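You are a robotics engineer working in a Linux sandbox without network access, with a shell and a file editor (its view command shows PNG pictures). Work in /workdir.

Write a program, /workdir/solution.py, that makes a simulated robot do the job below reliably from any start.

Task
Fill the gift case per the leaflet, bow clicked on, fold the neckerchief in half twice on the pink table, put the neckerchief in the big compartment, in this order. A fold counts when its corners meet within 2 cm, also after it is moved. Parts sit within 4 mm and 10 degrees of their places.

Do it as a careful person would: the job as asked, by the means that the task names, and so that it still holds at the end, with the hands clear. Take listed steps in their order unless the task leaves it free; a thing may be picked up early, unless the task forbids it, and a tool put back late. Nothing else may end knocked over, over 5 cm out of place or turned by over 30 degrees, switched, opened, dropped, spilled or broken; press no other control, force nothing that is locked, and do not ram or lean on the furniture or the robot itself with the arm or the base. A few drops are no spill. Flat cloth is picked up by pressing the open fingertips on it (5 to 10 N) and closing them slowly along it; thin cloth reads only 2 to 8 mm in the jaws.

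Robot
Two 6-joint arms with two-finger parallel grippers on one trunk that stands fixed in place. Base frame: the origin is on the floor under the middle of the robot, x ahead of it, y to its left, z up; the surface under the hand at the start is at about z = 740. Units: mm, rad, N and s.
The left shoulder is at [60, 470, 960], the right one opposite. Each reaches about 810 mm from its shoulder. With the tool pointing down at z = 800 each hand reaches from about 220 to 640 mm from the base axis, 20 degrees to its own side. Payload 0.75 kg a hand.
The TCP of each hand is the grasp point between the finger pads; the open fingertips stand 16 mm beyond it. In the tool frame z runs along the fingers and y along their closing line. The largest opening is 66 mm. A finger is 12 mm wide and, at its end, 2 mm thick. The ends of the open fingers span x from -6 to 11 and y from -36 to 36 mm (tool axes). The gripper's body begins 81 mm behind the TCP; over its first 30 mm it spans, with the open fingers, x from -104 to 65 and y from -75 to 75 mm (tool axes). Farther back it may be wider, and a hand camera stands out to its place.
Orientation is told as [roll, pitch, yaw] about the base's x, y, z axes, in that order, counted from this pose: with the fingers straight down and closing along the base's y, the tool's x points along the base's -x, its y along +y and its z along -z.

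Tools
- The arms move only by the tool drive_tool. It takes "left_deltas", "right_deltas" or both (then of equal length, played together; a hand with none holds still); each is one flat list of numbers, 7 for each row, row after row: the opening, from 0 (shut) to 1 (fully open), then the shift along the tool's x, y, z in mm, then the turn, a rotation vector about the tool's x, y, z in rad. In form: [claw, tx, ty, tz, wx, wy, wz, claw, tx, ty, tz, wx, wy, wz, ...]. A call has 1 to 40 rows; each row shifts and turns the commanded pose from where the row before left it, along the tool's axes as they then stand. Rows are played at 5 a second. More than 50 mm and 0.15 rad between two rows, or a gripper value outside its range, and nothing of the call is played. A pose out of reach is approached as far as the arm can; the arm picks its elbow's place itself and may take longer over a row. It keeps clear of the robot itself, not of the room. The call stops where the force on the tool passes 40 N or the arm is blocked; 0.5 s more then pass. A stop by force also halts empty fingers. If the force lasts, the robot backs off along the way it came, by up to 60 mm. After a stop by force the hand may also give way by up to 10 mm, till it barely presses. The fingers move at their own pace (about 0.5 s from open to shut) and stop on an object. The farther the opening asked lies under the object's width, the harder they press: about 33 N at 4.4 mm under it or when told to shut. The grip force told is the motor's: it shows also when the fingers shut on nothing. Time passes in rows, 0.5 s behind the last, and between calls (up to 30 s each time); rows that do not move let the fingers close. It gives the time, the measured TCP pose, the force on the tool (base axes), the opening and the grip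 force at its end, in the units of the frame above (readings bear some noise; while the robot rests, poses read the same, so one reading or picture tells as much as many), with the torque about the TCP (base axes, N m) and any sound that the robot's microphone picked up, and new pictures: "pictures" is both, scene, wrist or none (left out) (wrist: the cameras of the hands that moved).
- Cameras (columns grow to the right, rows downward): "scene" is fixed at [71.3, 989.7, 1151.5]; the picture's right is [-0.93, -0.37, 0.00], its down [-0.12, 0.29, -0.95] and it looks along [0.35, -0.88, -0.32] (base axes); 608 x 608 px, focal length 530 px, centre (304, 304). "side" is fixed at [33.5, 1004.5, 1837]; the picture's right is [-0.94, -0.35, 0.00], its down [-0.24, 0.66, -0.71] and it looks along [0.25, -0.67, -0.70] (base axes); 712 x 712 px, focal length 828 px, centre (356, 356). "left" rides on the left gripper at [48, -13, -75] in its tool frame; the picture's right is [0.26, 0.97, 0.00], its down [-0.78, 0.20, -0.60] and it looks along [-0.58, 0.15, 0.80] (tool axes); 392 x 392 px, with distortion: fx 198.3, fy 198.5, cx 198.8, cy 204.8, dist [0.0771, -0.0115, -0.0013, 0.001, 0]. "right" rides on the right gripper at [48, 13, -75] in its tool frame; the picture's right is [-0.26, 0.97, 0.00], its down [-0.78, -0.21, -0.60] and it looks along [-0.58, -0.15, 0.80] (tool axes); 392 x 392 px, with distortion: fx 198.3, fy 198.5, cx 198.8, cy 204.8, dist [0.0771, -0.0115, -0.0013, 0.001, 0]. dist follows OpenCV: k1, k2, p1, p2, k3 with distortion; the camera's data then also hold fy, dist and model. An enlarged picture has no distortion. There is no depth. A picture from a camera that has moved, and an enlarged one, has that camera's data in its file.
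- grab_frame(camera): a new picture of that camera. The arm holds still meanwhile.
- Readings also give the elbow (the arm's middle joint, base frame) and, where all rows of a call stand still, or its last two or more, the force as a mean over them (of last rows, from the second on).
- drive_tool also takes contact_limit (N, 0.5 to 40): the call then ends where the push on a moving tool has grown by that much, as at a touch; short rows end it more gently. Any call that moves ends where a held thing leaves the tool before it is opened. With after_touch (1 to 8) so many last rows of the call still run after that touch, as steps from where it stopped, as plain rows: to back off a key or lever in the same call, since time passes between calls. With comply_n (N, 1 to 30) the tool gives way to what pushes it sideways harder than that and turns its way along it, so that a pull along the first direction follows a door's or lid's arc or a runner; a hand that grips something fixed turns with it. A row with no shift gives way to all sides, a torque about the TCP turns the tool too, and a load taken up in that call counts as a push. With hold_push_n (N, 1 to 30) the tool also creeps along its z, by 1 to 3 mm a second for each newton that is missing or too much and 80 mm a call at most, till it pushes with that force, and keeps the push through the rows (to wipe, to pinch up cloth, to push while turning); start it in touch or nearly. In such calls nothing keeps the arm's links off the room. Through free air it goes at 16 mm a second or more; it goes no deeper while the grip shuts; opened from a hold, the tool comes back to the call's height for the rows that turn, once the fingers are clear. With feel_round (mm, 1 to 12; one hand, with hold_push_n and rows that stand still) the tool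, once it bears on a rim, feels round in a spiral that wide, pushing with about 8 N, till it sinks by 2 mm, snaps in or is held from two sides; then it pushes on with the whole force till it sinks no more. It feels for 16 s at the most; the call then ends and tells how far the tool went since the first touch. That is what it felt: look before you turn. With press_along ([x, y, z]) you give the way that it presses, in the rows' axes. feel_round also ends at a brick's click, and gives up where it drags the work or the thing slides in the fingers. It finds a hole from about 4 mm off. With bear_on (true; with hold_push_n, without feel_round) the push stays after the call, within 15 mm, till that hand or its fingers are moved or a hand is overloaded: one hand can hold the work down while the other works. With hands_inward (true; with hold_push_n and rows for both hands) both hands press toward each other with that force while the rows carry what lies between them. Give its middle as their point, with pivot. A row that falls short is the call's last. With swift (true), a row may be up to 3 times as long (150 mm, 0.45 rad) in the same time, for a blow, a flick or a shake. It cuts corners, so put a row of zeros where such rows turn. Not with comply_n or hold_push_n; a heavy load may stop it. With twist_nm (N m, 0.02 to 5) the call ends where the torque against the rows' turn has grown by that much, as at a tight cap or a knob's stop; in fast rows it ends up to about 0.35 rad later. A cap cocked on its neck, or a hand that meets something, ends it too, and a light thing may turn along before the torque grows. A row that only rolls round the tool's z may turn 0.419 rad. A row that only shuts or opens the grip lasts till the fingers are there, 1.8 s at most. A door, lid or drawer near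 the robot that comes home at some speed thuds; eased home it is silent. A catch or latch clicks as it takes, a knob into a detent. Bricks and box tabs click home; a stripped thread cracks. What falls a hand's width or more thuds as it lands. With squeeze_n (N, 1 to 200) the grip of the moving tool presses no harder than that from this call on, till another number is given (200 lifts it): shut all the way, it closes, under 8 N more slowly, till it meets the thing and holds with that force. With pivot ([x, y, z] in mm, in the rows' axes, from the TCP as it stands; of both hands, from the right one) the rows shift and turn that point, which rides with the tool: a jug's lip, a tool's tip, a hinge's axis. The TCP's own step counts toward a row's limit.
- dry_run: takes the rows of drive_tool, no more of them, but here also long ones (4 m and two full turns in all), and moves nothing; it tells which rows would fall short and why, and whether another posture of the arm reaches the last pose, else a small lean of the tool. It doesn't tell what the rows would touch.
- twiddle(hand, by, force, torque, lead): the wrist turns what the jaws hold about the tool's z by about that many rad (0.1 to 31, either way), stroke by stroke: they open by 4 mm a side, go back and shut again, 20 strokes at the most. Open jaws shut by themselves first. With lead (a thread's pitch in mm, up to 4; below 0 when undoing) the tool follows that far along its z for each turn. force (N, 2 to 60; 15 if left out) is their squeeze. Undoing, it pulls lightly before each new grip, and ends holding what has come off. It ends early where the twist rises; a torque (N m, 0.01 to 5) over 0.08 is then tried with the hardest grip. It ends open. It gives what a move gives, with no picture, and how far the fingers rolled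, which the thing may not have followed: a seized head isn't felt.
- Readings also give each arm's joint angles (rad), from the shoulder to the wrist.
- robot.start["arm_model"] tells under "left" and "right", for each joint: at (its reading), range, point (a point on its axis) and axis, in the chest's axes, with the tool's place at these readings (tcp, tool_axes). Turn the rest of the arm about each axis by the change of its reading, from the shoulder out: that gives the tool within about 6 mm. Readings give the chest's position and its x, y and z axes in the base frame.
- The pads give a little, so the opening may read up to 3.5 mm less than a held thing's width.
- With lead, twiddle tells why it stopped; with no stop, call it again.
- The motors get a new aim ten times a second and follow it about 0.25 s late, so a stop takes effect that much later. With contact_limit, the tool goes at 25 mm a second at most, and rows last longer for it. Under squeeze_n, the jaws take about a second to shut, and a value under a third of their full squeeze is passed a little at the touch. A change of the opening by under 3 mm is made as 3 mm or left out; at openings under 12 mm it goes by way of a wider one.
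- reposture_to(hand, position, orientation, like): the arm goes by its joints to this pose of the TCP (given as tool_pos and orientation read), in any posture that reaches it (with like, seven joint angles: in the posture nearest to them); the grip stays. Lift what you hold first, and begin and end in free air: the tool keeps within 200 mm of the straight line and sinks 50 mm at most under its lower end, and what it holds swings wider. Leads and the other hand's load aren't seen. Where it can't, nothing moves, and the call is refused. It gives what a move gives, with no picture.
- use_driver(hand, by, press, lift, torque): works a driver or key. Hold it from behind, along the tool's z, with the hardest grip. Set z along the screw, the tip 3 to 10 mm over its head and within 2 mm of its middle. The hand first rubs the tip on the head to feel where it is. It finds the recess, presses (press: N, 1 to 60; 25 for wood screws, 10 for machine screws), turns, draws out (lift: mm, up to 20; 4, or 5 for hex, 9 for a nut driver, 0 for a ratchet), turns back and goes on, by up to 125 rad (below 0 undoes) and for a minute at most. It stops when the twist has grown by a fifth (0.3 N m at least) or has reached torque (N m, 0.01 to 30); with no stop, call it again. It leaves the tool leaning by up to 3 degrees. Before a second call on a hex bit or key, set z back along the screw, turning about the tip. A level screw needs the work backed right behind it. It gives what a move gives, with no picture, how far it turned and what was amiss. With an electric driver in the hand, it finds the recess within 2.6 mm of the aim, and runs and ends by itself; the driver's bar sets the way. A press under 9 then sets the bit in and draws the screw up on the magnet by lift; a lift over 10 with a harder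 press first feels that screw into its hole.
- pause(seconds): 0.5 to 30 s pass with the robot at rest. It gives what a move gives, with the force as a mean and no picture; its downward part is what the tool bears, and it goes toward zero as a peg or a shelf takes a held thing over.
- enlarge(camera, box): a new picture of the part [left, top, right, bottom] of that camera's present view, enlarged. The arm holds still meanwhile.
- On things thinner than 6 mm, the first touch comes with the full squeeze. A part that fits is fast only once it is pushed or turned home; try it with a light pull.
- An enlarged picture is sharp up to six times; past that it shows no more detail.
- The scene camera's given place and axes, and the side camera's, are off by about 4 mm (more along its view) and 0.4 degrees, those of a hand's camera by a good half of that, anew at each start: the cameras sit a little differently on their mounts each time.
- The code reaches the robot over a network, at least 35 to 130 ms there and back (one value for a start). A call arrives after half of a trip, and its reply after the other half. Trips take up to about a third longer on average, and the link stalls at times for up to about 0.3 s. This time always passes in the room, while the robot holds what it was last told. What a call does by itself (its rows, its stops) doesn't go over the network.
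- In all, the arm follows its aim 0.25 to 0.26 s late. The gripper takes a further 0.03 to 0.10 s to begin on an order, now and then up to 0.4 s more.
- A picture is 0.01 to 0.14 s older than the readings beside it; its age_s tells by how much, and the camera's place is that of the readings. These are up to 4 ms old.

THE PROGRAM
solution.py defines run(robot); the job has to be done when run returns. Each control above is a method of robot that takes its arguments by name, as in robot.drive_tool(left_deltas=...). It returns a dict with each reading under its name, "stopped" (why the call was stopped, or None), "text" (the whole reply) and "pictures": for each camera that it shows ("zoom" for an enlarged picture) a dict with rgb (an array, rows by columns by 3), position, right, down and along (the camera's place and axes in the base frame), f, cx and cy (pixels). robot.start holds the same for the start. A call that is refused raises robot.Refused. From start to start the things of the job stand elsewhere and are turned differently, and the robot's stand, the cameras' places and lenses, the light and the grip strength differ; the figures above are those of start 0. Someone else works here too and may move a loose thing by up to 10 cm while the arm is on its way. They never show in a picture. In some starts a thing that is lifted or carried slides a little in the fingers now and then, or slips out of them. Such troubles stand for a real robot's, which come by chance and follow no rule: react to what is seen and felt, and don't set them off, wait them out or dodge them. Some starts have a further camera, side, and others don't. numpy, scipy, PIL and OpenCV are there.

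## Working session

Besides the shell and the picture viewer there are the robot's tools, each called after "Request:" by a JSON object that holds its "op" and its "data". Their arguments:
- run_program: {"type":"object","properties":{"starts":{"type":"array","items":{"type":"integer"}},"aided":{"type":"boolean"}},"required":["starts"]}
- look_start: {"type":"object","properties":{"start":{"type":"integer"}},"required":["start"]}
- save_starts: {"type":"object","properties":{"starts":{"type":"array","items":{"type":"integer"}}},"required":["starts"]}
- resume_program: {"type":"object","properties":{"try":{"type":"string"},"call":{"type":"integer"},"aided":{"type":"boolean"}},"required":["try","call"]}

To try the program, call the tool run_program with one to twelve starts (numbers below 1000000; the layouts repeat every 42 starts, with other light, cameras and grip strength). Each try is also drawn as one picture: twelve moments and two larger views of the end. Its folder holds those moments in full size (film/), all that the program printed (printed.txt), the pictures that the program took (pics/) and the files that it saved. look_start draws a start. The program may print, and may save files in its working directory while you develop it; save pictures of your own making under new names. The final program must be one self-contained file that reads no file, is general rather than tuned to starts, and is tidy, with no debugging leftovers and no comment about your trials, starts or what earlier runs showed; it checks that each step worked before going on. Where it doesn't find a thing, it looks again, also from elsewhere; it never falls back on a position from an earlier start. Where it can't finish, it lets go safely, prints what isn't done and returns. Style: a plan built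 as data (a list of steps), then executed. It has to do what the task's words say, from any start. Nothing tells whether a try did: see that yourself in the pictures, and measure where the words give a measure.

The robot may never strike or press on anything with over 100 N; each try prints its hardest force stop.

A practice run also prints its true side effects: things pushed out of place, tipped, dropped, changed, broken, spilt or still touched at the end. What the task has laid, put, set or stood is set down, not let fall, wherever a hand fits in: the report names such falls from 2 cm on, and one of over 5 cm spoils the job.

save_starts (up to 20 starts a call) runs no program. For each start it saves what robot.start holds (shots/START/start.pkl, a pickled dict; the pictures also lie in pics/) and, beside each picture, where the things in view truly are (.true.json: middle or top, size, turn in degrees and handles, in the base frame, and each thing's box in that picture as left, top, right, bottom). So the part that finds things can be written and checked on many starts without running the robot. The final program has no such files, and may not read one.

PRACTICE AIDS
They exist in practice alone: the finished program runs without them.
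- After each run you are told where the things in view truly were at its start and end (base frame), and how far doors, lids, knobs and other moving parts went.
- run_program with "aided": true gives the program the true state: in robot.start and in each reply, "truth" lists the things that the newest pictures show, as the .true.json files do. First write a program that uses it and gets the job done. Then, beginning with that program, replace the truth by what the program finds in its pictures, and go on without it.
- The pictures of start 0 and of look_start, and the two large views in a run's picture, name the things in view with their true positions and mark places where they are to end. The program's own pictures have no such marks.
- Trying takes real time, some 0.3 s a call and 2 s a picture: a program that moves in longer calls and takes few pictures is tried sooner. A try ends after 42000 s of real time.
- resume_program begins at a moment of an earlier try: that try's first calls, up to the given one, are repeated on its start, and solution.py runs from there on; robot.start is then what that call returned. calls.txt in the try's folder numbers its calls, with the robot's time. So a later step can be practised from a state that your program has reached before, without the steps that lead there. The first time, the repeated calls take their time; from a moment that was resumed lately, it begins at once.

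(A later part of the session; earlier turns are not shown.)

```bash
cd /workdir && cat src/s9_assembly.py
```

```text
# ---------------------------------------------------------------------------------------------
# Filling the case
# ---------------------------------------------------------------------------------------------

ASLANT = 0.78  # how far both hands lean when one takes a plate over from the other


class Place:
    """Where a part belongs in the case, or rests in another holder.

    The way in leads through the given offsets from there (x, y, z and, if need be, a roll), with the
    hand stirring by so many mm along x and y.
    """

    def __init__(self, local, way, stir=(0, 0), clicks=False, holder=None):
        self.local, self.way = local, np.array(way, float)
        self.stir, self.clicks, self.holder, self.height = stir, clicks, holder, way[0][2] + 5

    def pose(self, world, x=0, y=0, z=0, roll=0):
        return (self.holder or world.case).pose() @ frame((x, y, z), (roll, 0, 0)) @ self.local

    def offsets(self):
        pace = 0.5 if any(self.stir) else 4.0
        steps = np.vstack([np.linspace(a, b, int((a - b)[2] / pace) + 2)[1:] for a, b in zip(self.way, self.way[1:])])
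        angles = np.arange(len(steps) - 2)
        steps[:-2, :2] += np.c_[np.cos(angles), np.sin(angles)] * self.stir
        return steps


def strain(arm, pose, lift):
    """How awkward a pose is for the arm; infinite if it, or the pose so much higher, is out of reach."""
    lean = np.arccos(np.clip(-pose[2, 2], -1, 1))
    if lean > 1.25:
        return np.inf
    leeway = arm.leeway(pose)
    if leeway < 0.04 or not arm.reaches(raised(pose, lift)):
        return np.inf
    return lean + 0.05 / leeway + abs(arm.tool.readings_at(pose)) @ (0, 0, 0, 0.1, 0, 0.08)


def best_turn(room, kind, pose, grasp, slack, lift):
    """Of the tool poses that the part's symmetry allows for a grasp: (cost, pose) of the best."""
    options = [pose @ yawed(angle) @ grasp for angle in spins(kind.symmetry)]
    best, points = (np.inf, None), finger_points(kind.width_in(inv(grasp)) + slack)
    for cost, option in sorted(((strain(room.arm, o, lift), o) for o in options), key=lambda entry: entry[0]):
        if cost >= best[0]:
            break
        gap = min(room.gap(apply(option, points), 15), room.arm_gap(option) - 6)
        if gap > 1 and cost + 2 / gap < best[0]:
            best = cost + 2 / gap, option
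    return best


def plan_grasp(world, part, goal, lift):
    """The best (arm, tool pose) to take a part so that it can be set down at the goal."""
    kind, start, best = part.kind, part.pose(), (np.inf, None, None)
    for arm in [arm for arm in world.arms.values() if not arm.held]:
        room, later = (Room(world, arm, [part], alone) for alone in (not world.other(arm).held, True))
        for tilt in np.radians(sorted(range(-150, 151, 5), key=abs)):
            grasp = hand_at(kind.grip, 0, -tilt)
            leans = [np.arccos(np.clip(-(pose @ grasp)[2, 2], -1, 1)) for pose in (start, goal) if pose[2, 2] > 0.9]
            if sum(leans) < best[0]:
                setting = best_turn(later, kind, goal, grasp, 8, lift)[0]
                if setting < best[0]:
                    taking, pose = best_turn(room, kind, start, grasp, 18, 25)
                    if setting + taking < best[0]:
                        best = setting + taking, arm, pose
    note("PLAN", part.name, best[0])  # DEV
    return best[1:]


def plan_first_grasp(world, part):
    """The best (arm, tool pose) to take a plate for the other hand: by its edges if it lies flat, else by a corner."""
    kind, options = part.kind, [(np.inf, None, None)]
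    if kind.lies_flat(part.pose()):
        grasps = [inv(kind.lying) @ on_top(hand_at((x, 0, 0), kind.edges[1] + flip, lean), 2)
                  for x, flip, lean in itertools.product(kind.edges[2], spins(2), np.linspace(-0.6, 0.6, 9))]
    else:
        grasps = [hand_at((part.shape.low[0] + 10, 0, 5), flip, ASLANT, 0) for flip in spins(2)]
    for arm in world.arms.values():
        room = Room(world, arm, [part, TABLE], alone=True)
        for grasp in grasps:
            cost, pose = best_turn(room, kind, part.pose(), grasp, 18, 25)
            options.append((cost, arm, pose))
    return min(options, key=lambda option: option[0])[1:]


def around(node, margin):
    low, high = node.shape.low - margin, node.shape.high + margin
    return apply(node.pose(), block(*zip(low, high)))


def sight_landmarks(world, arm, views):
    """Brings the case, and with it the arm's calibration, up to date."""
    world.track(world.case, views, on_table(0.8, 0.006))
    for node in world.racks + [part for part in world.parts if part.place and part.kind in (LONG, SHORT)]:
        world.fit(views, node, 0.55)
    if not arm.held:
        world.fit([view for view in views if view.camera.name == arm.side], arm.hand, 0.55)


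def check_loose_parts(world, views):
    """Finds those parts again that have been moved."""
    gone = [part for part in world.parts if part in world.things and not part.parent
            and world.fit(views, part, np.inf) < UNSEEN - 0.05]
    if gone:
        note("GONE", [part.name for part in gone])  # DEV
        for part in gone:
            world.forget(part)
        table = TableMap(views, world.scene()[2:])
        for part in gone:
            find_part(world, part, table)


def take(world, part, arm, pose):
    """Picks the part up with the hand at that pose, or takes it over from the other hand."""
    if arm is None:
        if not part.parent:
            world.forget(part)
        raise Trouble("no way to grasp it")
    note("take", part.name, arm.side, np.degrees(joints_for(arm.side, pose)), np.degrees(np.arccos(-pose[2, 2])))  # DEV
    kind, grasp, giver = part.kind, inv(part.pose()) @ pose, world.other(arm)
    width, back = kind.width_in(inv(grasp)), unit(UP - pose[2, 1] * pose[:3, 1])
    clear = ((apply(part.pose(), part.shape.points) - apply(pose, FINGERTIP)) @ back).max() + 14
    make_way(world, arm)
    arm.grip = min(width + 18, FULL_OPENING)
    travel(world, arm, within_reach(arm, frame(back * max(clear + 25, TABLE_Z + 135 - pose[2, 3])) @ pose))
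    views = world.pictures(arm)
    sight_landmarks(world, arm, views)
    check_loose_parts(world, views)
    if part not in world.things or norm((part.pose() @ grasp - pose)[:3, 3]) > 8:
        raise Trouble("it has been moved")
    travel(world, arm, within_reach(arm, frame(back * clear) @ pose))
    views = world.pictures(arm, around(part, 25))
    sight_landmarks(world, arm, views)
    if not world.track(part, views, (1.5, 1.5, 1.5, 0.03, 0.03, 0.02) if giver.held else on_table(2, 0.05)):
        world.forget(part)
        raise Trouble("it is not where it was")
    compare(world, [part.name])  # DEV
    if not giver.held:
        read_writing(part, views[-1])
    if norm(turn_of(inv(pose) @ part.pose() @ grasp)) > 0.2 or norm((part.pose() @ grasp - pose)[:3, 3]) > 10:
        raise Trouble("it has been moved")
    pose = part.pose() @ grasp
    arm.settle(frame(back * (clear - 9)) @ pose, 1.6)
    arm.settle(pose, 1.5, height=1.5)
    if kind.lies_flat(part.pose()):
        arm.move(raised(pose, -3), step=3)
        arm.push(-3 * UP)
    arm.set_grip(0, squeeze_n=kind.squeeze)
    note("gripped", arm.tool.opening, arm.squeeze, arm.force)  # DEV
    if abs(arm.tool.opening - width + 1) > 4.5 or arm.tool.opening < 0.3:
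        arm.set_grip(min(width + 18, FULL_OPENING))
        arm.move(within_reach(arm, frame(back * clear) @ pose))
        raise Trouble("the fingers missed it")
    held = inv(grasp)
    held[[0, 2], 3] = (inv(arm.pose()) @ part.pose())[[0, 2], 3]
    part.put(arm.tool, held, kind.slip + (0.5, 0.25, 0.5, 0.013, 0.015, 0.013))
    part.place, arm.held = None, part
    if giver.held:
        giver.held = None
        giver.set_grip(FULL_OPENING)
        giver.move(giver.pose() @ frame((0, 0, -50)))
        park(world, giver)
    else:
        arm.move(raised(arm.pose(), 20))


def hold_out(world, arm):
    """Holds a plate between the arms, so that the other hand can take it by its faces, square to this one."""
    grasp = inv(arm.held.local())
    rolls, lean = ((ASLANT, -ASLANT), 0) if arm.held.kind.lies_flat(arm.held.local()) else ((0,), -np.arcsin(grasp[0, 2]))

    def cost(pose):
        takings = [pose @ hand_at((0, 0, 0), flip, lean, 0) for flip in spins(2)]
        return strain(arm, pose @ grasp, 40) + sum(strain(world.other(arm), taking, 40) for taking in takings)

    offers = [frame((340, 0, TABLE_Z + 160), (0, 0, yaw)) @ frame(turn=(roll, 0, 0)) for yaw in spins(18) for roll in rolls]
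    note("OFFER", np.array([cost(offer) for offer in offers]))  # DEV
    travel(world, arm, min(offers, key=cost) @ grasp)


def sight_held(world, arm, place):
    """Measures the held part and its place together."""
    part = arm.held
    views = world.pictures(arm, np.r_[around(part, 5), apply(place.pose(world), centred(70, 70, 30))])
    sight_landmarks(world, arm, views)
    if arm.tool.opening < 0.3 or not world.track(part, views, part.kind.slip):
        raise Trouble("it is not in the hand")
    note("held", world.belief.mean[part.slots] * [1, 1, 1, 57, 57, 57])  # DEV
    compare(world, [part.name])  # DEV


def misfit(world, part, place):
    """How far the part is off its place: (shift, angle)."""
    pose = inv(place.pose(world)) @ part.pose()
    turns = spins(120 if part.kind.symmetry > 8 else part.kind.symmetry)
    return place.local[:3, :3] @ pose[:3, 3], min(norm(turn_of(yawed(angle) @ pose)) for angle in turns)


def insert(world, arm, place):
    """One try at leading the held part into its place; tells whether it is in."""
    part, kind = arm.held, arm.held.kind
    pose = best_turn(Room(world, arm), kind, place.pose(world), inv(part.local()), 8, place.height)[1]
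    if pose is None:
        raise Trouble("its place is out of reach")
    spin = inv(place.pose(world)) @ pose @ part.local()

    def tool_at(*offset):
        return place.pose(world, *offset) @ spin @ inv(part.local())

    def height():
        return misfit(world, part, place)[0][2]

    travel(world, arm, within_reach(arm, tool_at(0, 0, place.height + 6)))
    sight_held(world, arm, place)
    arm.settle(tool_at(*place.way[0]), point=part.local()[:3, 3])
    arm.heard = ""
    arm.follow([arm.tool.readings_at(tool_at(*offset)) for offset in place.offsets()])
    note("entered", (arm.pose() - tool_at(*place.way[-1]))[:3, 3], arm.force)  # DEV
    entered = height() < place.way[-1, 2] + 4.5
    if entered:
        sight_held(world, arm, place)
        shift, angle = misfit(world, part, place)
        note("misfit", shift, np.degrees(angle))  # DEV
        if any(place.stir):
            entered = norm(shift[:2]) < 3 and shift[2] < place.way[-1, 2] + 5 and angle * part.shape.radius < 4
        else:
            arm.settle(tool_at(0, 0, 3), 1.0, part.local()[:3, 3])
    if entered:
        arm.move(tool_at(0, 0, -1.5), step=4)
        note("down", (arm.pose() - tool_at(0, 0, 0))[:3, 3], arm.force, arm.heard)  # DEV
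        entered = height() < 4
    if place.clicks:
        for force in (10, 16, 22, 28, 34):
            if entered and not arm.heard:
                arm.push(-force * UP)
                note("push", force, height(), arm.force, arm.heard)  # DEV
        entered = bool(arm.heard)
        arm.move(raised(arm.pose(), 0.5))
    if not entered:
        note("RETRY", part.name)  # DEV
        arm.move(within_reach(arm, raised(arm.pose(), place.height - height())), step=5)
    return entered


def withdraw(arm, opening, height):
    """Opens the fingers and draws them straight up, till their tips are at that height."""
    arm.set_grip(min(opening, FULL_OPENING))
    arm.move(within_reach(arm, raised(arm.pose(), max(0, height - apply(arm.pose(), FINGER_POINTS)[:, 2].min()))))


def seat(world, arm, place):
    """Sets the held part into the place, lets go and measures where it has ended; in doubt, from a second spot too."""
    part, spread = arm.held, (1.5, 1.5, 1.5, 0.02, 0.02, 0.02)
    if not any(insert(world, arm, place) for _ in range(5)):
        raise Trouble("it does not go in")
    width, arm.held = part.kind.width_in(part.local()), None
    part.put(None, part.pose(), spread)
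    withdraw(arm, width + 9, around(part, 0)[:, 2].max() + 15)
    parent, released = None if place.holder else world.case, part.pose()
    for _ in range(2):
        views = world.pictures(arm, around(part, 30))
        sight_landmarks(world, arm, views)
        part.put(parent, inv(parent.pose()) @ released if parent else released, np.zeros(6))
        seen = world.track(part, views, spread)
        shift, angle = misfit(world, part, place)
        note("SEATED", part.name[:5], seen, shift, np.degrees(angle), "true", true_misfit(part, place))  # DEV
        if seen and norm(shift) < 3.3 and angle < 0.13:
            part.place = parent and place
            return
        arm.grip = FULL_OPENING
        travel(world, arm, within_reach(arm, raised(arm.pose(), 30) @ yawed(-0.5 * np.sign(arm.tool.joints[5]))))
    if not seen:
        world.forget(part)


def resting_places(world, arm):
    """Free rack slots and spots on the table where the held part could be set down."""
    part, room = arm.held, Room(world, arm, alone=True)
    for rack, pose in free_slots(world, part):
        yield Place(pose, [(0, 0, 16), (0, 0, 5)], (1.5, 1.5), holder=rack)
    ground = world.add("table", None)
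    circle = turned([(r, TABLE_Z + 14) for r in np.arange(0, part.shape.high[0] + 60, 15)])
    spots = block(np.arange(290, 560, 20), world.case.pose()[1, 3] + np.arange(-300, 460, 20), [0])
    for spot in sorted(spots, key=lambda spot: abs(norm((spot - SHOULDERS[arm.side])[:2]) - 430)):
        if room.gap(circle + spot) > 10:
            for stance, yaw in itertools.product((part.kind.standing, raised(part.kind.lying, 3)), spins(16)):
                yield Place(frame(spot + TABLE_Z * UP, (0, 0, yaw)) @ stance, [(0, 0, 16), (0, 0, 9)], holder=ground)


def let_go(world):
    """Sets down what the hands hold, and takes them clear."""
    put_cloth_down(world)
    for arm in world.arms.values():
        part = arm.held
        if part and arm.tool.opening < max(0.3, part.kind.width_in(part.local()) - 6):
            world.forget(part)
            part = arm.held = None
        if part:
            make_way(world, arm)
            room = Room(world, arm)
            place = next((place for place in resting_places(world, arm)
                          if best_turn(room, part.kind, place.pose(world), inv(part.local()), 8, 30)[0] < 3), None)
            if place is None:
                raise Trouble("there is no room to set it down")
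            seat(world, arm, place)
        elif arm.tip()[2] < TABLE_Z + 105:
            withdraw(arm, arm.tool.opening + 10, TABLE_Z + 110)
        if not arm.in_step and not arm.held:
            arm.resync()


def fit_part(world, kind, place):
    """Fetches a part of that kind and sets it into the place."""
    parts = [part for part in world.parts if part.kind is kind and not part.place]
    if not any(part in world.things for part in parts):
        search_for_parts(world)
    parts = [part for part in parts if part in world.things]
    if not parts:
        raise Trouble("it is not to be seen")
    part = min(parts, key=lambda part: (kind.lies_flat(part.pose()), norm(misfit(world, part, place)[0])))
    if kind.lies_flat(part.pose()) or kind is GREETING and distance(nearer_arm(world, part.pose()), place.pose(world)) > 700:
        arm, pose = plan_first_grasp(world, part)
        take(world, part, arm, pose)
        hold_out(world, arm)
    arm, pose = plan_grasp(world, part, place.pose(world), place.height)
    if arm is None and not part.parent:
        take(world, part, *plan_grasp(world, part, part.pose(), 25))
        raise Trouble("it lay awkwardly, and is set down elsewhere first")
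    take(world, part, arm, pose)
    seat(world, arm, place)
    if not part.place:
        raise Trouble("it does not sit right")
```

```bash
cd /workdir && grep -n "STEP\|step" runs/160_start180/out.txt | head -30; awk '/greeting card/{f=1} f' runs/160_start180/out.txt | cut -c1-220 | head -90
```

```text
1:0 STEP look round
2:0 CHECKPOINT step0 0
74:47 STEP draw the case near
75:47 CHECKPOINT step1 30
81:78 STEP long divider
82:78 CHECKPOINT step2 43
112:116 STEP short divider
113:116 CHECKPOINT step3 74
138:157 STEP short divider
139:157 CHECKPOINT step4 104
171:195 STEP short divider
172:195 CHECKPOINT step5 135
200:235 STEP incense box
201:235 CHECKPOINT step6 170
227:264 STEP soap box
228:264 CHECKPOINT step7 201
257:297 STEP amber oil bottle
258:297 CHECKPOINT step8 234
287:332 STEP rose water bottle
288:332 CHECKPOINT step9 269
314:364 STEP greeting card
315:364 CHECKPOINT step10 301
536:624 STEP bow
537:624 CHECKPOINT step11 545
566:663 STEP make room to fold
567:663 CHECKPOINT step12 583
568:667 STEP first fold
569:667 CHECKPOINT step13 585
599:765 STEP swing the neckerchief round
600:765 CHECKPOINT step14 654
47 candidate greeting card [288.5 363.8 767. ] 0.30 0.94
47 candidate long divider [418.6 196.2 765. ] 0.30 0.73
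47 ERR gift  [  0.   0. -25.] 0; leaflet @[727. -62. 740.] 4; long ra @[415. 202. 740.] -0; short r @[285. 315. 740.] 0; necke [ 0.1 -1.2  0. ] -6; soap  [0.3 0.5 0. ] -1; incen [-0.1  0.1  0. ] 0; rose  [0.6 0.1 0. ] 0;
47 STEP draw the case near
47 CHECKPOINT step1 30
67 candidate gift case [418.1  39.6 740. ] -0.00 0.81
69 settle 0 [-0.5  0.4  0.6] [ 2.1  1.8 -1.8]
74 led [ 3.  -0.7  0. ] [-0.5 -0.3 -0.1] [ 4.2 -3.8 -3.2] 6.80
78 candidate gift case [398.8  59.4 740. ] -0.00 0.89
78 PULLED [396.   59.7 740. ] [398.8  59.4 740. ] 0.05
78 STEP long divider
78 CHECKPOINT step2 43
80 PLAN long divider 0.65
80 take long divider left [-35.4  37.8  88.6   0.   53.6 -35.4] 0.00
82 candidate gift case [398.7  59.7 740. ] -0.00 0.87
82 GONE ['incense box']
82 candidate incense box [255.3 215.8 779. ] 0.19 0.81
82 candidate incense box [255.  216.3 779. ] 0.19 0.83
82 candidate incense box [260.8 194.6 759. ] 0.08 0.34
82 candidate incense box [260.6 196.5 759. ] 0.08 0.38
87 candidate gift case [398.9  59.4 740. ] -0.00 0.89
87 candidate long divider [418.4 196.3 765. ] -0.00 0.86
87 ERR long  [0.4 0.  0. ] 0 MISSING []
89 settle 0 [ 0.8  1.2 -0.1] [ 0.  -4.5  0.9]
90 settle 0 [-0.   0.6 -0.5] [ 0.4 -1.2  0.5]
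90 gripped 4.00 30.00 [0.4 0.3 1.6]
98 candidate gift case [398.5  59.3 740. ] -0.00 0.84
98 candidate long divider [316.8  59.3 813.8] -0.00 0.88
98 held [-0.4 -0.1  0.  -0.5  0.2 -0.2]
98 ERR long  [ 0.3 -0.   0.8] 0 MISSING []
100 settle 1 [-1.3 -0.  -0.1] [2.3 3.7 0. ]
110 entered [ 0.8 -0.7  0.2] [ 4.2 -5.1 -2.2]
110 candidate gift case [398.6  58.6 740. ] -0.00 0.86
110 candidate long divider [319.7  58.7 785.6] -0.00 0.87
110 held [-0.3 -0.2 -0.  -0.5  0.1 -0.3]
110 ERR long  [0.  0.4 0.6] -0 MISSING []
110 misfit [ 0.   0.4 20.6] 0.31
113 down [ 0.3 -0.1  0.8] [-2.5  4.2  7.2] 
116 candidate gift case [398.5  59.  740. ] -0.00 0.89
116 candidate long divider [319.9  58.4 765.3] -0.00 0.87
116 SEATED long  True [ 0.4 -0.5  0.3] 0.45 true [0. 0. 0.] yaw -90.0 tilt 0 case [396.0, 64.0] -90.0
116 STEP short divider
116 CHECKPOINT step3 74
120 PLAN short divider 1.09
120 take short divider left [-43.8  16.3 129.6   0.   34.1 136.1] 0.00
124 candidate gift case [398.8  59.2 740. ] -0.00 0.92
127 candidate gift case [399.1  58.7 740. ] -0.00 0.77
127 candidate short divider [288.2 255.8 765. ] -0.00 0.92
127 ERR short [2.8 0.4 0. ] -0 MISSING []
129 settle 0 [ 0.7 -1.1  0.5] [-4.1 -4.3 -1.3]
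130 settle 0 [ 1.  -0.4  0.7] [ 0.1 -0.4  4.9]
130 gripped 2.90 30.90 [-0.3  0.4  3.2]
140 candidate gift case [398.4  59.1 740. ] -0.00 0.72
140 candidate short divider [289.3 108.4 817.8] -0.00 0.90
140 held [ 0.2  0.   0.5  0.1 -0.6  0.4]
140 ERR short [ 1.4 -0.3  0. ] -0 MISSING []
142 settle 0 [-0.7  0.4 -1.5] [ 3.5  1.5 -2.8]
152 entered [ 0.   0.1 -1. ] [0.1 1.  0.6]
152 candidate gift case [398.4  59.1 740. ] -0.00 0.70
152 candidate short divider [290.2 109.1 785.3] -0.00 0.85
152 held [-0.   0.   0.8  0.2 -0.5  0.3]
152 ERR short [ 1.2 -0.4  0. ] -0 MISSING []
152 misfit [-0.1  0.1 20.3] 0.32
154 down [-0.1 -0.1 -0. ] [-0.5  1.3  6.8] 
157 candidate gift case [398.5  59.1 740. ] -0.00 0.73
157 candidate short divider [290.5 109.  764.8] -0.00 0.82
157 SEATED short True [ 0.1  0.  -0.2] 0.87 true [-0.8  1.   0. ] yaw 91.0 tilt 0 case [396.0, 64.0] -90.0
157 STEP short divider
157 CHECKPOINT step4 104
161 PLAN short divider 0.72
161 take short divider left [-37.5  14.4 133.1   0.   32.5 -37.4] 0.00
163 candidate gift case [398.6  59.5 740. ] -0.00 0.90
163 GONE ['incense box']
163 candidate incense box [252.6 199.8 779. ] 0.20 0.53
163 candidate incense box [254.2 208.6 779. ] 0.09 0.45
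163 candidate incense box [251.8 204.4 779. ] 0.20 0.66
163 candidate incense box [259.1 187.6 759. ] 0.09 0.37
163 candidate incense box [259.1 186.9 759. ] 0.09 0.33
168 candidate gift case [398.7  59.2 740. ] -0.00 0.49
168 candidate gift case [398.7  59.2 740. ] -0.04 0.76
168 candidate short divider [288.5 291.7 765. ] -0.00 0.96
168 ERR short [ 1.6 -0.3  0. ] -0 MISSING []
170 settle 0 [-1.1  1.1  0.2] [4.5 6.3 3.3]
171 settle 0 [ 0.7 -1.   0.7] [-2.8 -1.2 -6.7]
171 gripped 2.90 31.30 [0.2 0.4 8.8]
176 candidate gift case [398.7  58.9 740. ] -0.00 0.77
176 candidate short divider [286.5  61.7 814.9] -0.00 0.88
176 held [-0.3  0.1  1.1  0.1  0.1  0.3]
176 ERR short [ 1.3 -0.4  0. ] -0 MISSING []
179 settle 1 [-0.   0.5 -1.5] [ 2.5 -3.8 -1.6]
```

```bash
cd /workdir && sed -n 314,536p runs/160_start180/out.txt | cut -c1-150 | grep -v "^[0-9]* settle"
```

```text
364 STEP greeting card
364 CHECKPOINT step10 301
364 PLAN greeting card 2.50
364 take greeting card left [-16.7  29.8 115.5 -10.1  68.9 -10. ] 35.00
370 candidate gift case [399.5  59.  740. ] -0.00 0.89
372 candidate gift case [399.3  58.  740. ] -0.00 0.88
372 candidate greeting card [288.4 363.5 767. ] -0.00 0.94
372 ERR greet [2.1 1.2 0. ] -0 MISSING []
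375 gripped 0.70 31.30 [-2.5  0.1  1.8]
381 candidate gift case [398.8  58.5 740. ] -0.00 0.84
381 candidate greeting card [534.4  -3.6 828.6] -0.00 0.85
381 held [ 0.2 -0.   0.   0.3 -0.1  0.1]
381 ERR greet [ 0.3 -1.7 -0.4] -0 MISSING []
393 entered [-3.6  1.1 -6.2] [ 4.2 -2.8 -0.7]
393 candidate gift case [398.8  58.8 740. ] -0.00 0.93
393 candidate greeting card [533.5   1.8 797.7] -0.00 0.86
393 held [ 0.7 -0.1 -0.8  0.3 -0.3  0.1]
393 ERR greet [ 0.6 -1.2 -0.3] -0 MISSING []
393 misfit [-4.   2.8 -1.3] 1.17
393 RETRY greeting card
396 candidate gift case [398.8  58.8 740. ] -0.00 0.90
396 candidate greeting card [531.7   3.7 818.9] -0.00 0.88
396 held [ 0.5 -0.1 -0.8  0.3 -0.   0. ]
396 ERR greet [ 0.7 -1.3 -0.1] -0 MISSING []
408 entered [-3.8  2.  -7.5] [ 2.  -1.  -0.1]
408 candidate gift case [398.8  58.9 740. ] -0.00 0.93
408 candidate greeting card [533.    2.4 795.8] -0.00 0.89
408 held [ 0.7 -0.2 -1.   0.3 -0.4  0.1]
408 ERR greet [ 1.1 -1.7 -0.2] -0 MISSING []
408 misfit [-4.5  3.3 -3.2] 1.54
408 RETRY greeting card
411 candidate gift case [398.8  58.9 740. ] -0.00 0.92
411 candidate greeting card [531.5   2.9 814.1] -0.00 0.87
411 held [ 0.6 -0.1 -0.7  0.2 -0.4  0.1]
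411 ERR greet [ 0.6 -1.2 -0.9] 0 MISSING []
423 entered [-3.7  3.3 -8.6] [ 4.6 -4.2 -1.3]
423 candidate gift case [398.8  58.9 740. ] -0.00 0.93
423 candidate greeting card [533.1   3.5 795.3] -0.00 0.89
423 held [ 1.2 -0.2 -1.3  0.2 -0.3  0.1]
423 ERR greet [ 1.3 -1.5  0.3] -0 MISSING []
423 misfit [-4.3  4.5 -3.7] 1.40
423 RETRY greeting card
426 candidate gift case [398.8  58.9 740. ] -0.00 0.93
426 candidate greeting card [535.    2.5 818.3] -0.00 0.90
426 held [ 0.9 -0.2 -1.2  0.1 -0.3  0. ]
426 ERR greet [ 1.1 -1.4 -0.7] 0 MISSING []
437 entered [-3.9  3.7 -8.3] [-0.4  0.3 -0.8]
437 candidate gift case [398.8  58.9 740. ] -0.00 0.92
437 candidate greeting card [532.8   3.9 794.6] -0.00 0.89
437 held [ 0.8 -0.2 -1.3  0.1 -0.4  0.1]
437 ERR greet [ 0.9 -1.2 -0.4] 0 MISSING []
437 misfit [-4.7  4.8 -4.4] 1.73
437 RETRY greeting card
441 candidate gift case [398.8  58.9 740. ] -0.00 0.92
441 candidate greeting card [532.4   4.2 816.6] -0.00 0.89
441 held [ 0.8 -0.2 -1.4  0.1 -0.3  0. ]
441 ERR greet [ 0.5 -1.8 -0.4] -0 MISSING []
452 entered [-4.4  3.5 -8.9] [-2.1  1.8 -1.8]
452 candidate gift case [398.8  58.9 740. ] -0.00 0.90
452 candidate greeting card [532.2   3.7 794. ] -0.00 0.91
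452 held [ 0.8 -0.2 -1.3  0.2 -0.5  0. ]
452 ERR greet [ 0.4 -1.4  0. ] -0 MISSING []
452 misfit [-5.2  4.6 -5. ] 1.73
452 RETRY greeting card
greeting card: it does not go in
454 TROUBLE it does not go in
458 candidate gift case [399.4  58.7 740. ] -0.00 0.69
458 candidate gift case [399.4  58.7 740. ] -0.04 0.66
458 candidate gift case [399.4  58.7 740. ] -0.04 0.66
458 candidate gift case [399.4  58.7 740. ] -0.07 0.64
458 candidate greeting card [284.9 258.1 791.1] -0.00 0.90
458 held [ 0.6 -0.  -0.5  0.1 -0.3 -0.1]
458 ERR greet [-0.8 -0.7  0.1] 0 MISSING []
467 entered [ 1.3 -1.1  1.3] [-2.9  0.9  1.3]
467 candidate gift case [399.4  58.7 740. ] -0.00 0.66
467 candidate gift case [399.5  58.7 740. ] -0.04 0.66
467 candidate gift case [399.5  58.7 740. ] -0.04 0.67
467 candidate gift case [399.4  58.7 740. ] -0.07 0.66
467 candidate greeting card [290.  254.2 773.2] -0.00 0.91
467 held [ 0.8 -0.  -0.7  0.1 -0.5 -0.2]
467 ERR greet [-0.7 -0.6  0.2] 0 MISSING []
467 misfit [ 1.7 -1.2  6.2] 0.25
470 down [ 1.8 -1.1  0.6] [0.1 1.  7.9] 
472 candidate gift case [399.1  59.  740. ] -0.00 0.83
472 candidate greeting card [290.3 254.4 767.4] -0.00 0.91
472 SEATED greet True [ 2.  -1.1  0.4] 0.18 true [-109.  250.    0.] yaw 0.0 tilt 0 case [396.0, 64.0] -90.0
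472 PLAN greeting card 2.56
472 take greeting card left [-31.1  35.1 103.9 -17.9  72.8 -20.9] 34.98
474 candidate gift case [399.5  59.2 740. ] -0.00 0.86
477 candidate gift case [399.1  59.1 740. ] -0.00 0.81
477 candidate greeting card [290.3 254.5 767.4] -0.00 0.90
477 ERR greet [ 0.7 -0.2  0.4] -0 MISSING []
480 gripped 0.70 31.20 [0.1 2.6 1.3]
486 candidate gift case [398.8  58.8 740. ] -0.00 0.93
486 candidate greeting card [537.5   3.4 828.6] -0.00 0.89
486 held [ 0.3 -0.   0.3  0.   0.3 -0.1]
486 ERR greet [ 0.6 -1.6 -0.4] 0 MISSING []
497 entered [-6.8  3.  -8.7] [-0.4  1.1 -0.8]
497 candidate gift case [398.8  58.9 740. ] -0.00 0.91
497 candidate greeting card [530.    3.9 795.4] -0.00 0.89
497 held [ 0.2 -0.1 -0.8  0.   0.3 -0.1]
497 ERR greet [ 0.1 -1.2  0.4] -0 MISSING []
497 misfit [-7.5  4.8 -3.6] 1.67
497 RETRY greeting card
500 candidate gift case [398.8  58.9 740. ] -0.00 0.90
500 candidate greeting card [528.9   5.3 813.7] -0.00 0.89
500 held [ 0.2 -0.1 -0.7  0.1  0.4 -0.1]
500 ERR greet [ 0.9 -0.7 -0.3] -0 MISSING []
512 entered [ -6.6   4.6 -11.3] [ 1.1 -0.2 -0.9]
512 candidate gift case [398.8  58.9 740. ] -0.00 0.92
512 candidate greeting card [530.3   4.9 792.1] -0.00 0.85
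512 held [ 0.2 -0.2 -0.9  0.1  0.3 -0. ]
512 ERR greet [ 0.4 -1.2  0.1] -0 MISSING []
512 misfit [-7.2  5.8 -6.9] 1.72
512 RETRY greeting card
516 candidate gift case [398.8  58.8 740. ] -0.00 0.92
516 candidate greeting card [531.7   4.1 815. ] -0.00 0.88
516 held [ 0.2 -0.1 -0.5  0.1  0.5 -0. ]
516 ERR greet [ 0.8 -0.9  0. ] 0 MISSING []
528 entered [ -6.7   3.5 -11.9] [ 7.1 -5.3 -1.7]
528 candidate gift case [398.8  58.9 740. ] -0.00 0.91
528 candidate greeting card [530.3   3.7 792. ] -0.00 0.86
528 held [ 0.2 -0.2 -1.1  0.1  0.3  0. ]
528 ERR greet [ 0.4 -1.3 -0. ] -0 MISSING []
528 misfit [-7.2  4.7 -7. ] 1.75
528 RETRY greeting card
532 candidate gift case [398.8  58.8 740. ] -0.00 0.93
532 candidate greeting card [530.3   3.1 813.3] -0.00 0.88
532 held [ 0.3 -0.2 -0.7  0.1  0.4 -0. ]
532 ERR greet [ 0.4 -0.9 -0.7] -0 MISSING []
544 entered [ -4.4   3.6 -10.8] [ 3.2 -1.9 -1.2]
544 candidate gift case [398.8  58.9 740. ] -0.00 0.90
544 candidate greeting card [532.6   3.3 792.6] -0.00 0.89
544 held [ 0.3 -0.2 -0.8  0.1  0.5  0. ]
544 ERR greet [ 0.8 -1.8 -0.4] 0 MISSING []
544 misfit [-4.8  4.2 -6.4] 1.63
544 RETRY greeting card
547 candidate gift case [398.8  58.8 740. ] -0.00 0.92
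547 candidate greeting card [533.6   3.6 818.7] -0.00 0.87
547 held [ 0.5 -0.2 -0.7  0.1  0.4 -0. ]
547 ERR greet [ 0.8 -1.3 -0.3] 0 MISSING []
558 entered [ -4.4   4.5 -12.7] [ 2.1 -1.  -1.6]
558 candidate gift case [398.9  58.8 740. ] -0.00 0.90
558 candidate greeting card [532.2   5.3 791. ] -0.00 0.88
558 held [ 0.2 -0.2 -1.5  0.1  0.2  0. ]
558 ERR greet [ 0.2 -0.9  0. ] -0 MISSING []
558 misfit [-5.4  6.1 -8. ] 1.61
558 RETRY greeting card
greeting card: it does not go in
561 TROUBLE it does not go in
565 candidate gift case [399.5  58.8 740. ] -0.00 0.70
565 candidate gift case [399.5  58.7 740. ] -0.04 0.69
565 candidate gift case [399.5  58.7 740. ] -0.04 0.69
565 candidate gift case [399.5  58.6 740. ] -0.07 0.71
565 candidate greeting card [288.3 257.1 791.1] -0.00 0.88
565 held [ 0.6 -0.2 -0.4  0.1  0.4 -0. ]
565 ERR greet [-0.4 -0.8  1.1] 0 MISSING []
574 entered [-1.   0.9 -3.8] [0.5 0.6 2.7]
574 candidate gift case [399.5  58.7 740. ] -0.00 0.64
574 candidate gift case [399.4  58.7 740. ] -0.04 0.64
574 candidate gift case [399.5  58.7 740. ] -0.04 0.64
574 candidate gift case [399.5  58.7 740. ] -0.07 0.64
574 candidate greeting card [287.8 256.4 767.5] -0.00 0.87
574 held [ 0.2 -0.1 -0.1  0.2  0.4 -0.1]
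574 ERR greet [-0.7 -0.4  0.5] 0 MISSING []
574 misfit [-0.5  1.   0.5] 0.41
576 down [-0.7  0.8  0.3] [-1.8  3.7 18.2] 
578 candidate gift case [399.1  58.7 740. ] -0.00 0.81
578 candidate greeting card [287.6 256.8 767.4] -0.00 0.94
578 SEATED greet True [-0.8  1.3  0.4] 0.09 true [-112.  252.    0.] yaw 0.0 tilt 0 case [396.0, 64.0] -90.0
578 PLAN greeting card 2.58
578 take greeting card left [-31.   34.7 104.9 -18.1  72.3 -20.5] 35.01
580 candidate gift case [399.4  59.1 740. ] -0.00 0.88
582 candidate gift case [399.2  59.1 740. ] -0.00 0.81
582 candidate greeting card [287.6 256.7 767.4] -0.00 0.91
582 ERR greet [1.  0.1 0.4] -0 MISSING []
587 gripped 0.70 31.20 [ 1.3 -0.9 -0.6]
593 candidate gift case [398.9  58.8 740. ] -0.00 0.92
593 candidate greeting card [535.    2.2 826.8] -0.00 0.90
593 held [-0.5 -0.2 -0.9  0.6  0.6  0.3]
593 ERR greet [ 1.  -1.7 -1.2] -1 MISSING []
604 entered [-4.1  2.5 -8.6] [ 2.8 -1.8 -1.7]
604 candidate gift case [399.1  58.8 740. ] -0.00 0.90
604 candidate greeting card [533.3   2.7 795.3] -0.00 0.90
604 held [-0.3 -0.3 -1.6  0.5  0.4  0.3]
604 ERR greet [ 0.1 -1.3 -0.7] -0 MISSING []
604 misfit [-4.5  3.7 -3.7] 1.39
604 RETRY greeting card
608 candidate gift case [399.2  58.8 740. ] -0.00 0.92
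608 candidate greeting card [535.    1.1 818.9] -0.00 0.90
608 held [-0.4 -0.3 -1.5  0.4  0.4  0.3]
608 ERR greet [ 0.8 -1.7 -0.1] 0 MISSING []
618 entered [-0.7  3.  -4.6] [ 0.8 -0.5 -1. ]
618 candidate gift case [397.4  60.9 740. ] -0.00 0.91
618 candidate greeting card [537.3   1.9 798.9] -0.00 0.82
618 held [ 0.3 -0.2 -1.4  0.5 -0.2  0.2]
618 ERR greet [ 1.3 -0.1 -0.1] -0 MISSING []
618 misfit [ 0.7 -0.6 -0.1] 0.98
620 down [-0.3  0.9  0.1] [ 9.8 -7.2  1.4] 
624 candidate gift case [396.9  61.5 740. ] -0.00 0.92
624 candidate greeting card [536.5   3.6 799.1] -0.00 0.76
624 SEATED greet True [ 0.1 -0.   0.1] 0.44 true [-0.6  0.6  0. ] yaw 91.0 tilt 0 case [394.0, 67.0] -89.0
624 STEP bow
```

```bash
cd /workdir && cat src/s5_arm.py; grep -h "entered" runs/1[5-6]*/out.txt | wc -l; cat tools/card.py
```

```text
# ---------------------------------------------------------------------------------------------
# Moving an arm
# ---------------------------------------------------------------------------------------------

class Arm:
    """Drives one soft arm: each joint is aimed past its goal by its sag and its friction."""
    SAG = np.array([0, -0.0025, -0.0015, -0.024, -0.005, 0])
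    PLAY = np.array([0.0018, 0.0023, 0.001, 0.0024, 0.003, 0.0025])
    PLAY_PER_LOAD = np.array([0, 0.0015, 0.0013, 0, 0.004, 0])
    GIVE = 0.0028  # rad for each N m

    def __init__(self, robot, belief, side):
        self.robot, self.side, self.sign, self.tool = robot, side, np.sign(SHOULDERS[side][1]), Tool(belief, side)
        self.hand = Node(belief, self.tool, np.eye(4), np.zeros(6), name=side + " hand")
        self.grip, self.bias, self.held, self.heard = FULL_OPENING, np.zeros(6), None, ""
        self.read(robot.start)
        self.command, self.in_step = self.tool.joints, False

    def read(self, reply):
        if self.hand.shape is None or abs(reply[self.side + "_opening"] - self.tool.opening) > 0.05:
            self.hand.shape = fingers(reply[self.side + "_opening"])
        self.tool.read(reply)
        self.force = np.array(reply[self.side + "_ft_force"])  # DEV
        self.squeeze = reply[self.side + "_finger_force"]
        self.heard += str(reply.get("heard", ""))

    def pose(self):
        return self.tool.pose()

    def shapes(self):
        frames = self.tool.frames()
        return [(shape, frames[link]) for link, shape in [*ARM_SHAPES.items(), (5, self.hand.shape)]]

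    def tip(self):
        return apply(self.pose(), FINGERTIP)

    def leeway(self, pose):
        """How far the joints are from their limits at that pose."""
        joints = self.tool.readings_at(pose)
        return min((joints - JOINT_MIN).min(), (JOINT_MAX - joints).min())

    def reaches(self, pose):
        return self.leeway(pose) > 0.03

    def allowed(self, joints):
        """The nearest command that the robot takes: within the joints' ranges, and clear of its stand."""
        joints = np.clip(joints, JOINT_MIN - 0.1 * (JOINT_MIN > 0), JOINT_MAX)
        pose = link_frames(self.side, joints)[-1]
        lack = 22.5 - STAND.distances(apply(pose, RAIL)).min()
        return joints_for(self.side, frame((lack, 0, 0)) @ pose) if lack > 0 else joints

    def friction(self, joints):
        """The middle and half the width of the band of commands in which the joints stay there."""
        load = gravity_torques(link_frames(self.side, joints))
        return joints + self.bias + self.SAG * load, self.PLAY + self.PLAY_PER_LOAD * abs(load)

    def aims(self, path):
        """Commands that first take up the play and then lead the joints along the path."""
        middle, play = self.friction(self.tool.joints)
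        lead, last, aims = np.clip((self.command - middle) / play, -1, 1), self.tool.joints, []
        for joints in path:
            lead = np.clip(lead + (joints - last) / 0.001, -1, 1)
            if not aims:
                aims.append(middle + 0.8 * lead * play)
            middle, play = self.friction(joints)
            aims.append(middle + lead * play)
            last = joints
        return [self.allowed(aim) for aim in aims]

    def follow(self, path, grips=None, learn=0.0, **options):
        drive({self: path}, {self: grips}, learn, **options)

    def move(self, pose, step=8.0, learn=0.0, **options):
        """Goes in a straight line, by step mm a row."""
        self.follow([self.tool.readings_at(p) for p in line(self.pose(), pose, step)], learn=learn, **options)

    def settle(self, pose, tolerance=1.2, point=FINGERTIP, height=4.5):
        """Lines the point of the tool up over its goal.  It sinks with each try, to keep the play on one side."""
        for attempt in range(5):
            goal = within_reach(self, raised(pose, height * (1 - attempt / 4)))
            self.move(goal, learn=0.5 if attempt else 0.75)
            miss = apply(self.pose(), point) - apply(goal, point)
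            if norm(miss * (1, 1, 0.5)) < tolerance * (1 + attempt / 5):
                break
        note("settle", attempt, miss, turn_of(self.pose() @ inv(goal)) * 1e3)  # DEV

    def bent(self, joints, force):
        """The joint readings to aim at so that the hand, held at these, pushes with the force."""
        frames = link_frames(self.side, joints)
        axes, origins = joint_axes(frames)
        return joints + self.GIVE * np.cross(axes, frames[-1][:3, 3] - origins) @ force / 1000

    def push(self, force, path=None, grips=None):
        """Pushes on what the hand touches with the given force, and keeps that up along the poses of a path."""
        if path is None:
            self.follow([self.bent(self.tool.joints, share * force) for share in (0.4, 0.7, 1, 1)])
        else:
            self.follow([self.bent(self.tool.readings_at(pose), force) for pose in path], grips)

    def set_grip(self, opening, **options):
        self.grip = opening
        self.read(self.robot.drive_tool(**{self.side + "_deltas": [opening / FULL_OPENING] + [0] * 6}, **options))

    def resync(self):
        """Makes the robot's commanded pose equal to ours again; in free air only."""
        command = np.clip(self.friction(self.tool.joints)[0], JOINT_MIN, JOINT_MAX)
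        pose = link_frames(self.side, command)[-1]
        angles = Rotation.from_matrix((pose @ TOOL_DOWN)[:3, :3]).as_euler("xyz")
        with contextlib.suppress(self.robot.Refused):
            self.read(self.robot.reposture_to(hand=self.side, position=pose[:3, 3].tolist(), orientation=angles.tolist()))
            self.command, self.in_step = command, True


def drive(paths, grips, learn=0.0, **options):
    """Plays equally long paths of joint readings on one or both arms, with an opening for each step if given.

    learn is how much of the final miss goes into the arms' bias.
    """
    rows = {arm: [] for arm in paths}
    for k, aims in enumerate(zip(*[arm.aims(path) for arm, path in paths.items()])):
        legs = [[link_frames(arm.side, joints)[-1] for joints in (arm.command, aim)] for arm, aim in zip(paths, aims)]
        count = max(len(line(*leg, 48, 0.145)) for leg in legs)
        for arm, aim, (start, end) in zip(paths, aims, legs):
            arm.command = aim
            if k and grips.get(arm) is not None:
                arm.grip = grips[arm][k - 1]
            shift, turn = (inv(start) @ end)[:3, 3] / count, turn_of(inv(start) @ end) / count
            rows[arm] += [[arm.grip / FULL_OPENING, *apply(frame(turn=-turn * i), shift), *turn] for i in range(count)]
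    play(rows, **options)
    for arm, path in paths.items():
        arm.bias = np.clip(arm.bias + learn * (path[-1] - arm.tool.joints), -0.025, 0.025)


def play(rows, **options):
    """Sends equally many rows of drive_tool to one or both arms."""
    robot, count = next((arm.robot, len(own)) for arm, own in rows.items())
    for first in range(0, count, 40):
        deltas = {arm.side + "_deltas": np.ravel(own[first:first + 40]).tolist() for arm, own in rows.items()}
        reply = robot.drive_tool(**deltas, **options)
        for arm in rows:
            arm.grip = deltas[arm.side + "_deltas"][-7] * FULL_OPENING
            arm.read(reply)
        record(reply)  # DEV
        for arm in rows:
            if arm.side + " hand out of reach" in reply["text"]:
                arm.command, arm.in_step = arm.friction(arm.tool.joints)[0], False
        short = max(map(float, re.findall(r"short by ([\d.]+) mm", reply["text"])), default=0)
        if reply["stopped"] or "now the measured one" in reply["text"] or short > 12:
            for arm in rows:
                arm.command, arm.in_step = arm.tool.joints, False
            raise (Slipped if "left the tool" in reply["text"] else Trouble)("the arm was stopped")
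431
import glob,re,sys
for f in sorted(glob.glob('runs/1*_start*/out.txt')):
    n=int(f.split('/')[1].split('_')[0])
    if n<int(sys.argv[1]): continue
    t=open(f).read()
    m=re.search(r'STEP greeting card(.*?)(STEP bow|FAILED)',t,re.S)
    if not m: continue
    b=m.group(1)
    errs=re.findall(r'held \[([^\]]*)\]\n\d+ ERR greet \[([^\]]*)\]',b)
    seat=re.findall(r'SEATED greet \w+ \[([^\]]*)\].*true \[([^\]]*)\]',b)
    print(f.split('/')[1],'retry',b.count('RETRY'),'|'.join(' '.join(h.split()[0:3:2])+' e '+' '.join(e.split()) for h,e in errs[:2]),' seat',' '.join(seat[-1][0].split()) if seat else '', 'true',' '.join(seat[-1][1].split()) if seat else '')
```

```bash
cd /workdir && awk '/STEP greeting/{f=1} /STEP bow/{f=0} f' runs/160_start75/out.txt | cut -c1-150 | grep -v "^[0-9]* settle" | grep -v "gift case"; echo; awk '/STEP long/{f=1} /STEP short/{f=0} f' runs/160_start182/out.txt | cut -c1-190 | grep -v "^[0-9]* settle" | grep -v "gift case"
```

```text
373 STEP greeting card
373 CHECKPOINT step10 303
373 take greeting card left [-26.9  41.1  97.4 -18.7  83.3 -17.5] 44.69
381 candidate greeting card [282.9 270.4 767. ] -0.00 0.96
381 ERR greet [3.4 1.4 0. ] -0 MISSING []
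384 gripped 0.80 33.20 [ 0.7 -0.6  2.3]
387 OFFER [inf inf 3.5 inf 3.5 3.4 inf 3.4 inf inf inf inf inf inf inf inf inf inf]
392 PLAN greeting card 1.91
392 take greeting card right [ 52.3  29.3  79.   22.3  56.7 -57.6] 25.00
399 candidate greeting card [338.   -0.2 898. ] -0.00 0.86
399 ERR greet [ 0.4  0.8 -0. ] -0 MISSING []
406 gripped 0.80 32.70 [-1.  -0.7  0.2]
419 candidate greeting card [ 536.  -103.8  826.2] -0.00 0.89
419 held [ 1.   0.1 -1.7 -0.1  0.   0.1]
419 ERR greet [ 0.2 -1.3  0.2] -0 MISSING []
427 entered [1.  0.5 6. ] [-1.7 -2.9  3.2]
427 RETRY greeting card
429 candidate greeting card [534.2 -97.7 825.7] -0.00 0.89
429 held [ 1.2  0.1 -1.8 -0.1 -0.   0.1]
429 ERR greet [-0.6 -2.3  0.7] -0 MISSING []
436 entered [0.9 0.1 5.8] [ 1.1 -1.8  5.1]
436 RETRY greeting card
439 candidate greeting card [533.8 -96.9 825.6] -0.00 0.89
439 held [ 1.   0.1 -1.9 -0.1 -0.1  0.1]
439 ERR greet [-0.1 -1.5  0.6] -0 MISSING []
446 entered [1.2 0.5 5.9] [-0.1 -0.8  5.7]
446 RETRY greeting card
448 candidate greeting card [536.1 -96.  828.5] -0.00 0.89
448 held [ 1.1  0.1 -1.9 -0.  -0.   0.1]
448 ERR greet [ 0.1 -0.7  0.5] -0 MISSING []
455 entered [-0.1 -0.9  1.6] [ 1.1  0.8 -0.7]
455 candidate greeting card [534.4 -97.7 805.6] -0.00 0.85
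455 held [ 1.2  0.1 -1.9  0.   0.4  0.2]
455 ERR greet [-0.7 -1.4  0.6] 0 MISSING []
455 misfit [-0.4 -0.9  6.6] 0.36
457 down [ 0.  -0.6  0.2] [-4.6 -3.   2.6] 
460 candidate greeting card [534.9 -96.7 799.2] -0.00 0.95
460 SEATED greet True [ 0.3 -0.   0.2] 0.58 true [0.4 0.6 0. ] yaw 92.0 tilt 0 case [396.0, -41.0] -89.0

84 STEP long divider
84 CHECKPOINT step2 43
87 PLAN long divider 0.64
87 take long divider left [-17.9  54.9  56.    0.   69.1  28.4] 0.00
93 candidate long divider [574.6 317.9 759. ] -0.00 0.77
93 ERR long  [-0.4  0.6  0. ] 0 MISSING []
96 gripped 3.90 22.00 [0.7 0.5 0.5]
102 candidate long divider [315.1  64.2 813. ] -0.00 0.87
102 held [-0.  -0.1 -0.1 -0.2  0.2 -0.2]
102 ERR long  [ 0.4 -0.7 -0. ] -0 MISSING []
114 entered [ 1.7 -1.6  0.6] [ 1.8 -5.2 -1.9]
114 candidate long divider [320.4  60.8 782.5] -0.00 0.87
114 held [-0.5 -0.1  3.  -0.3 -3.6 -0.4]
114 ERR long  [0.1 0.6 0.5] -0 MISSING []
114 misfit [ 0.1  0.6 17.5] 4.00
114 RETRY long divider
118 candidate long divider [321.1  60.6 815.4] -0.00 0.88
118 held [-0.6 -0.1  3.2 -0.3 -3.7 -0.3]
118 ERR long  [-0.2  0.4  0.4] -0 MISSING []
131 entered [ 0.7 -1.9  0.2] [ 3.1 -5.5 -1.8]
131 candidate long divider [320.4  58.  785.2] -0.00 0.88
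131 held [-0.6 -0.1  3.3 -0.3 -3.3 -0.4]
131 ERR long  [ 0.  -1.4  0.2] -0 MISSING []
131 misfit [ 0.  -0.  20.2] 0.56
134 down [ 0.6 -0.6  0.2] [-0.7  1.7  9.3] 
137 candidate long divider [320.7  57.8 765.5] -0.00 0.91
137 SEATED long  True [ 0.4 -0.6  0.5] 0.60 true [ 1.  -0.6  0. ] yaw 91.0 tilt 0 case [395.0, 62.0] -89.0
```

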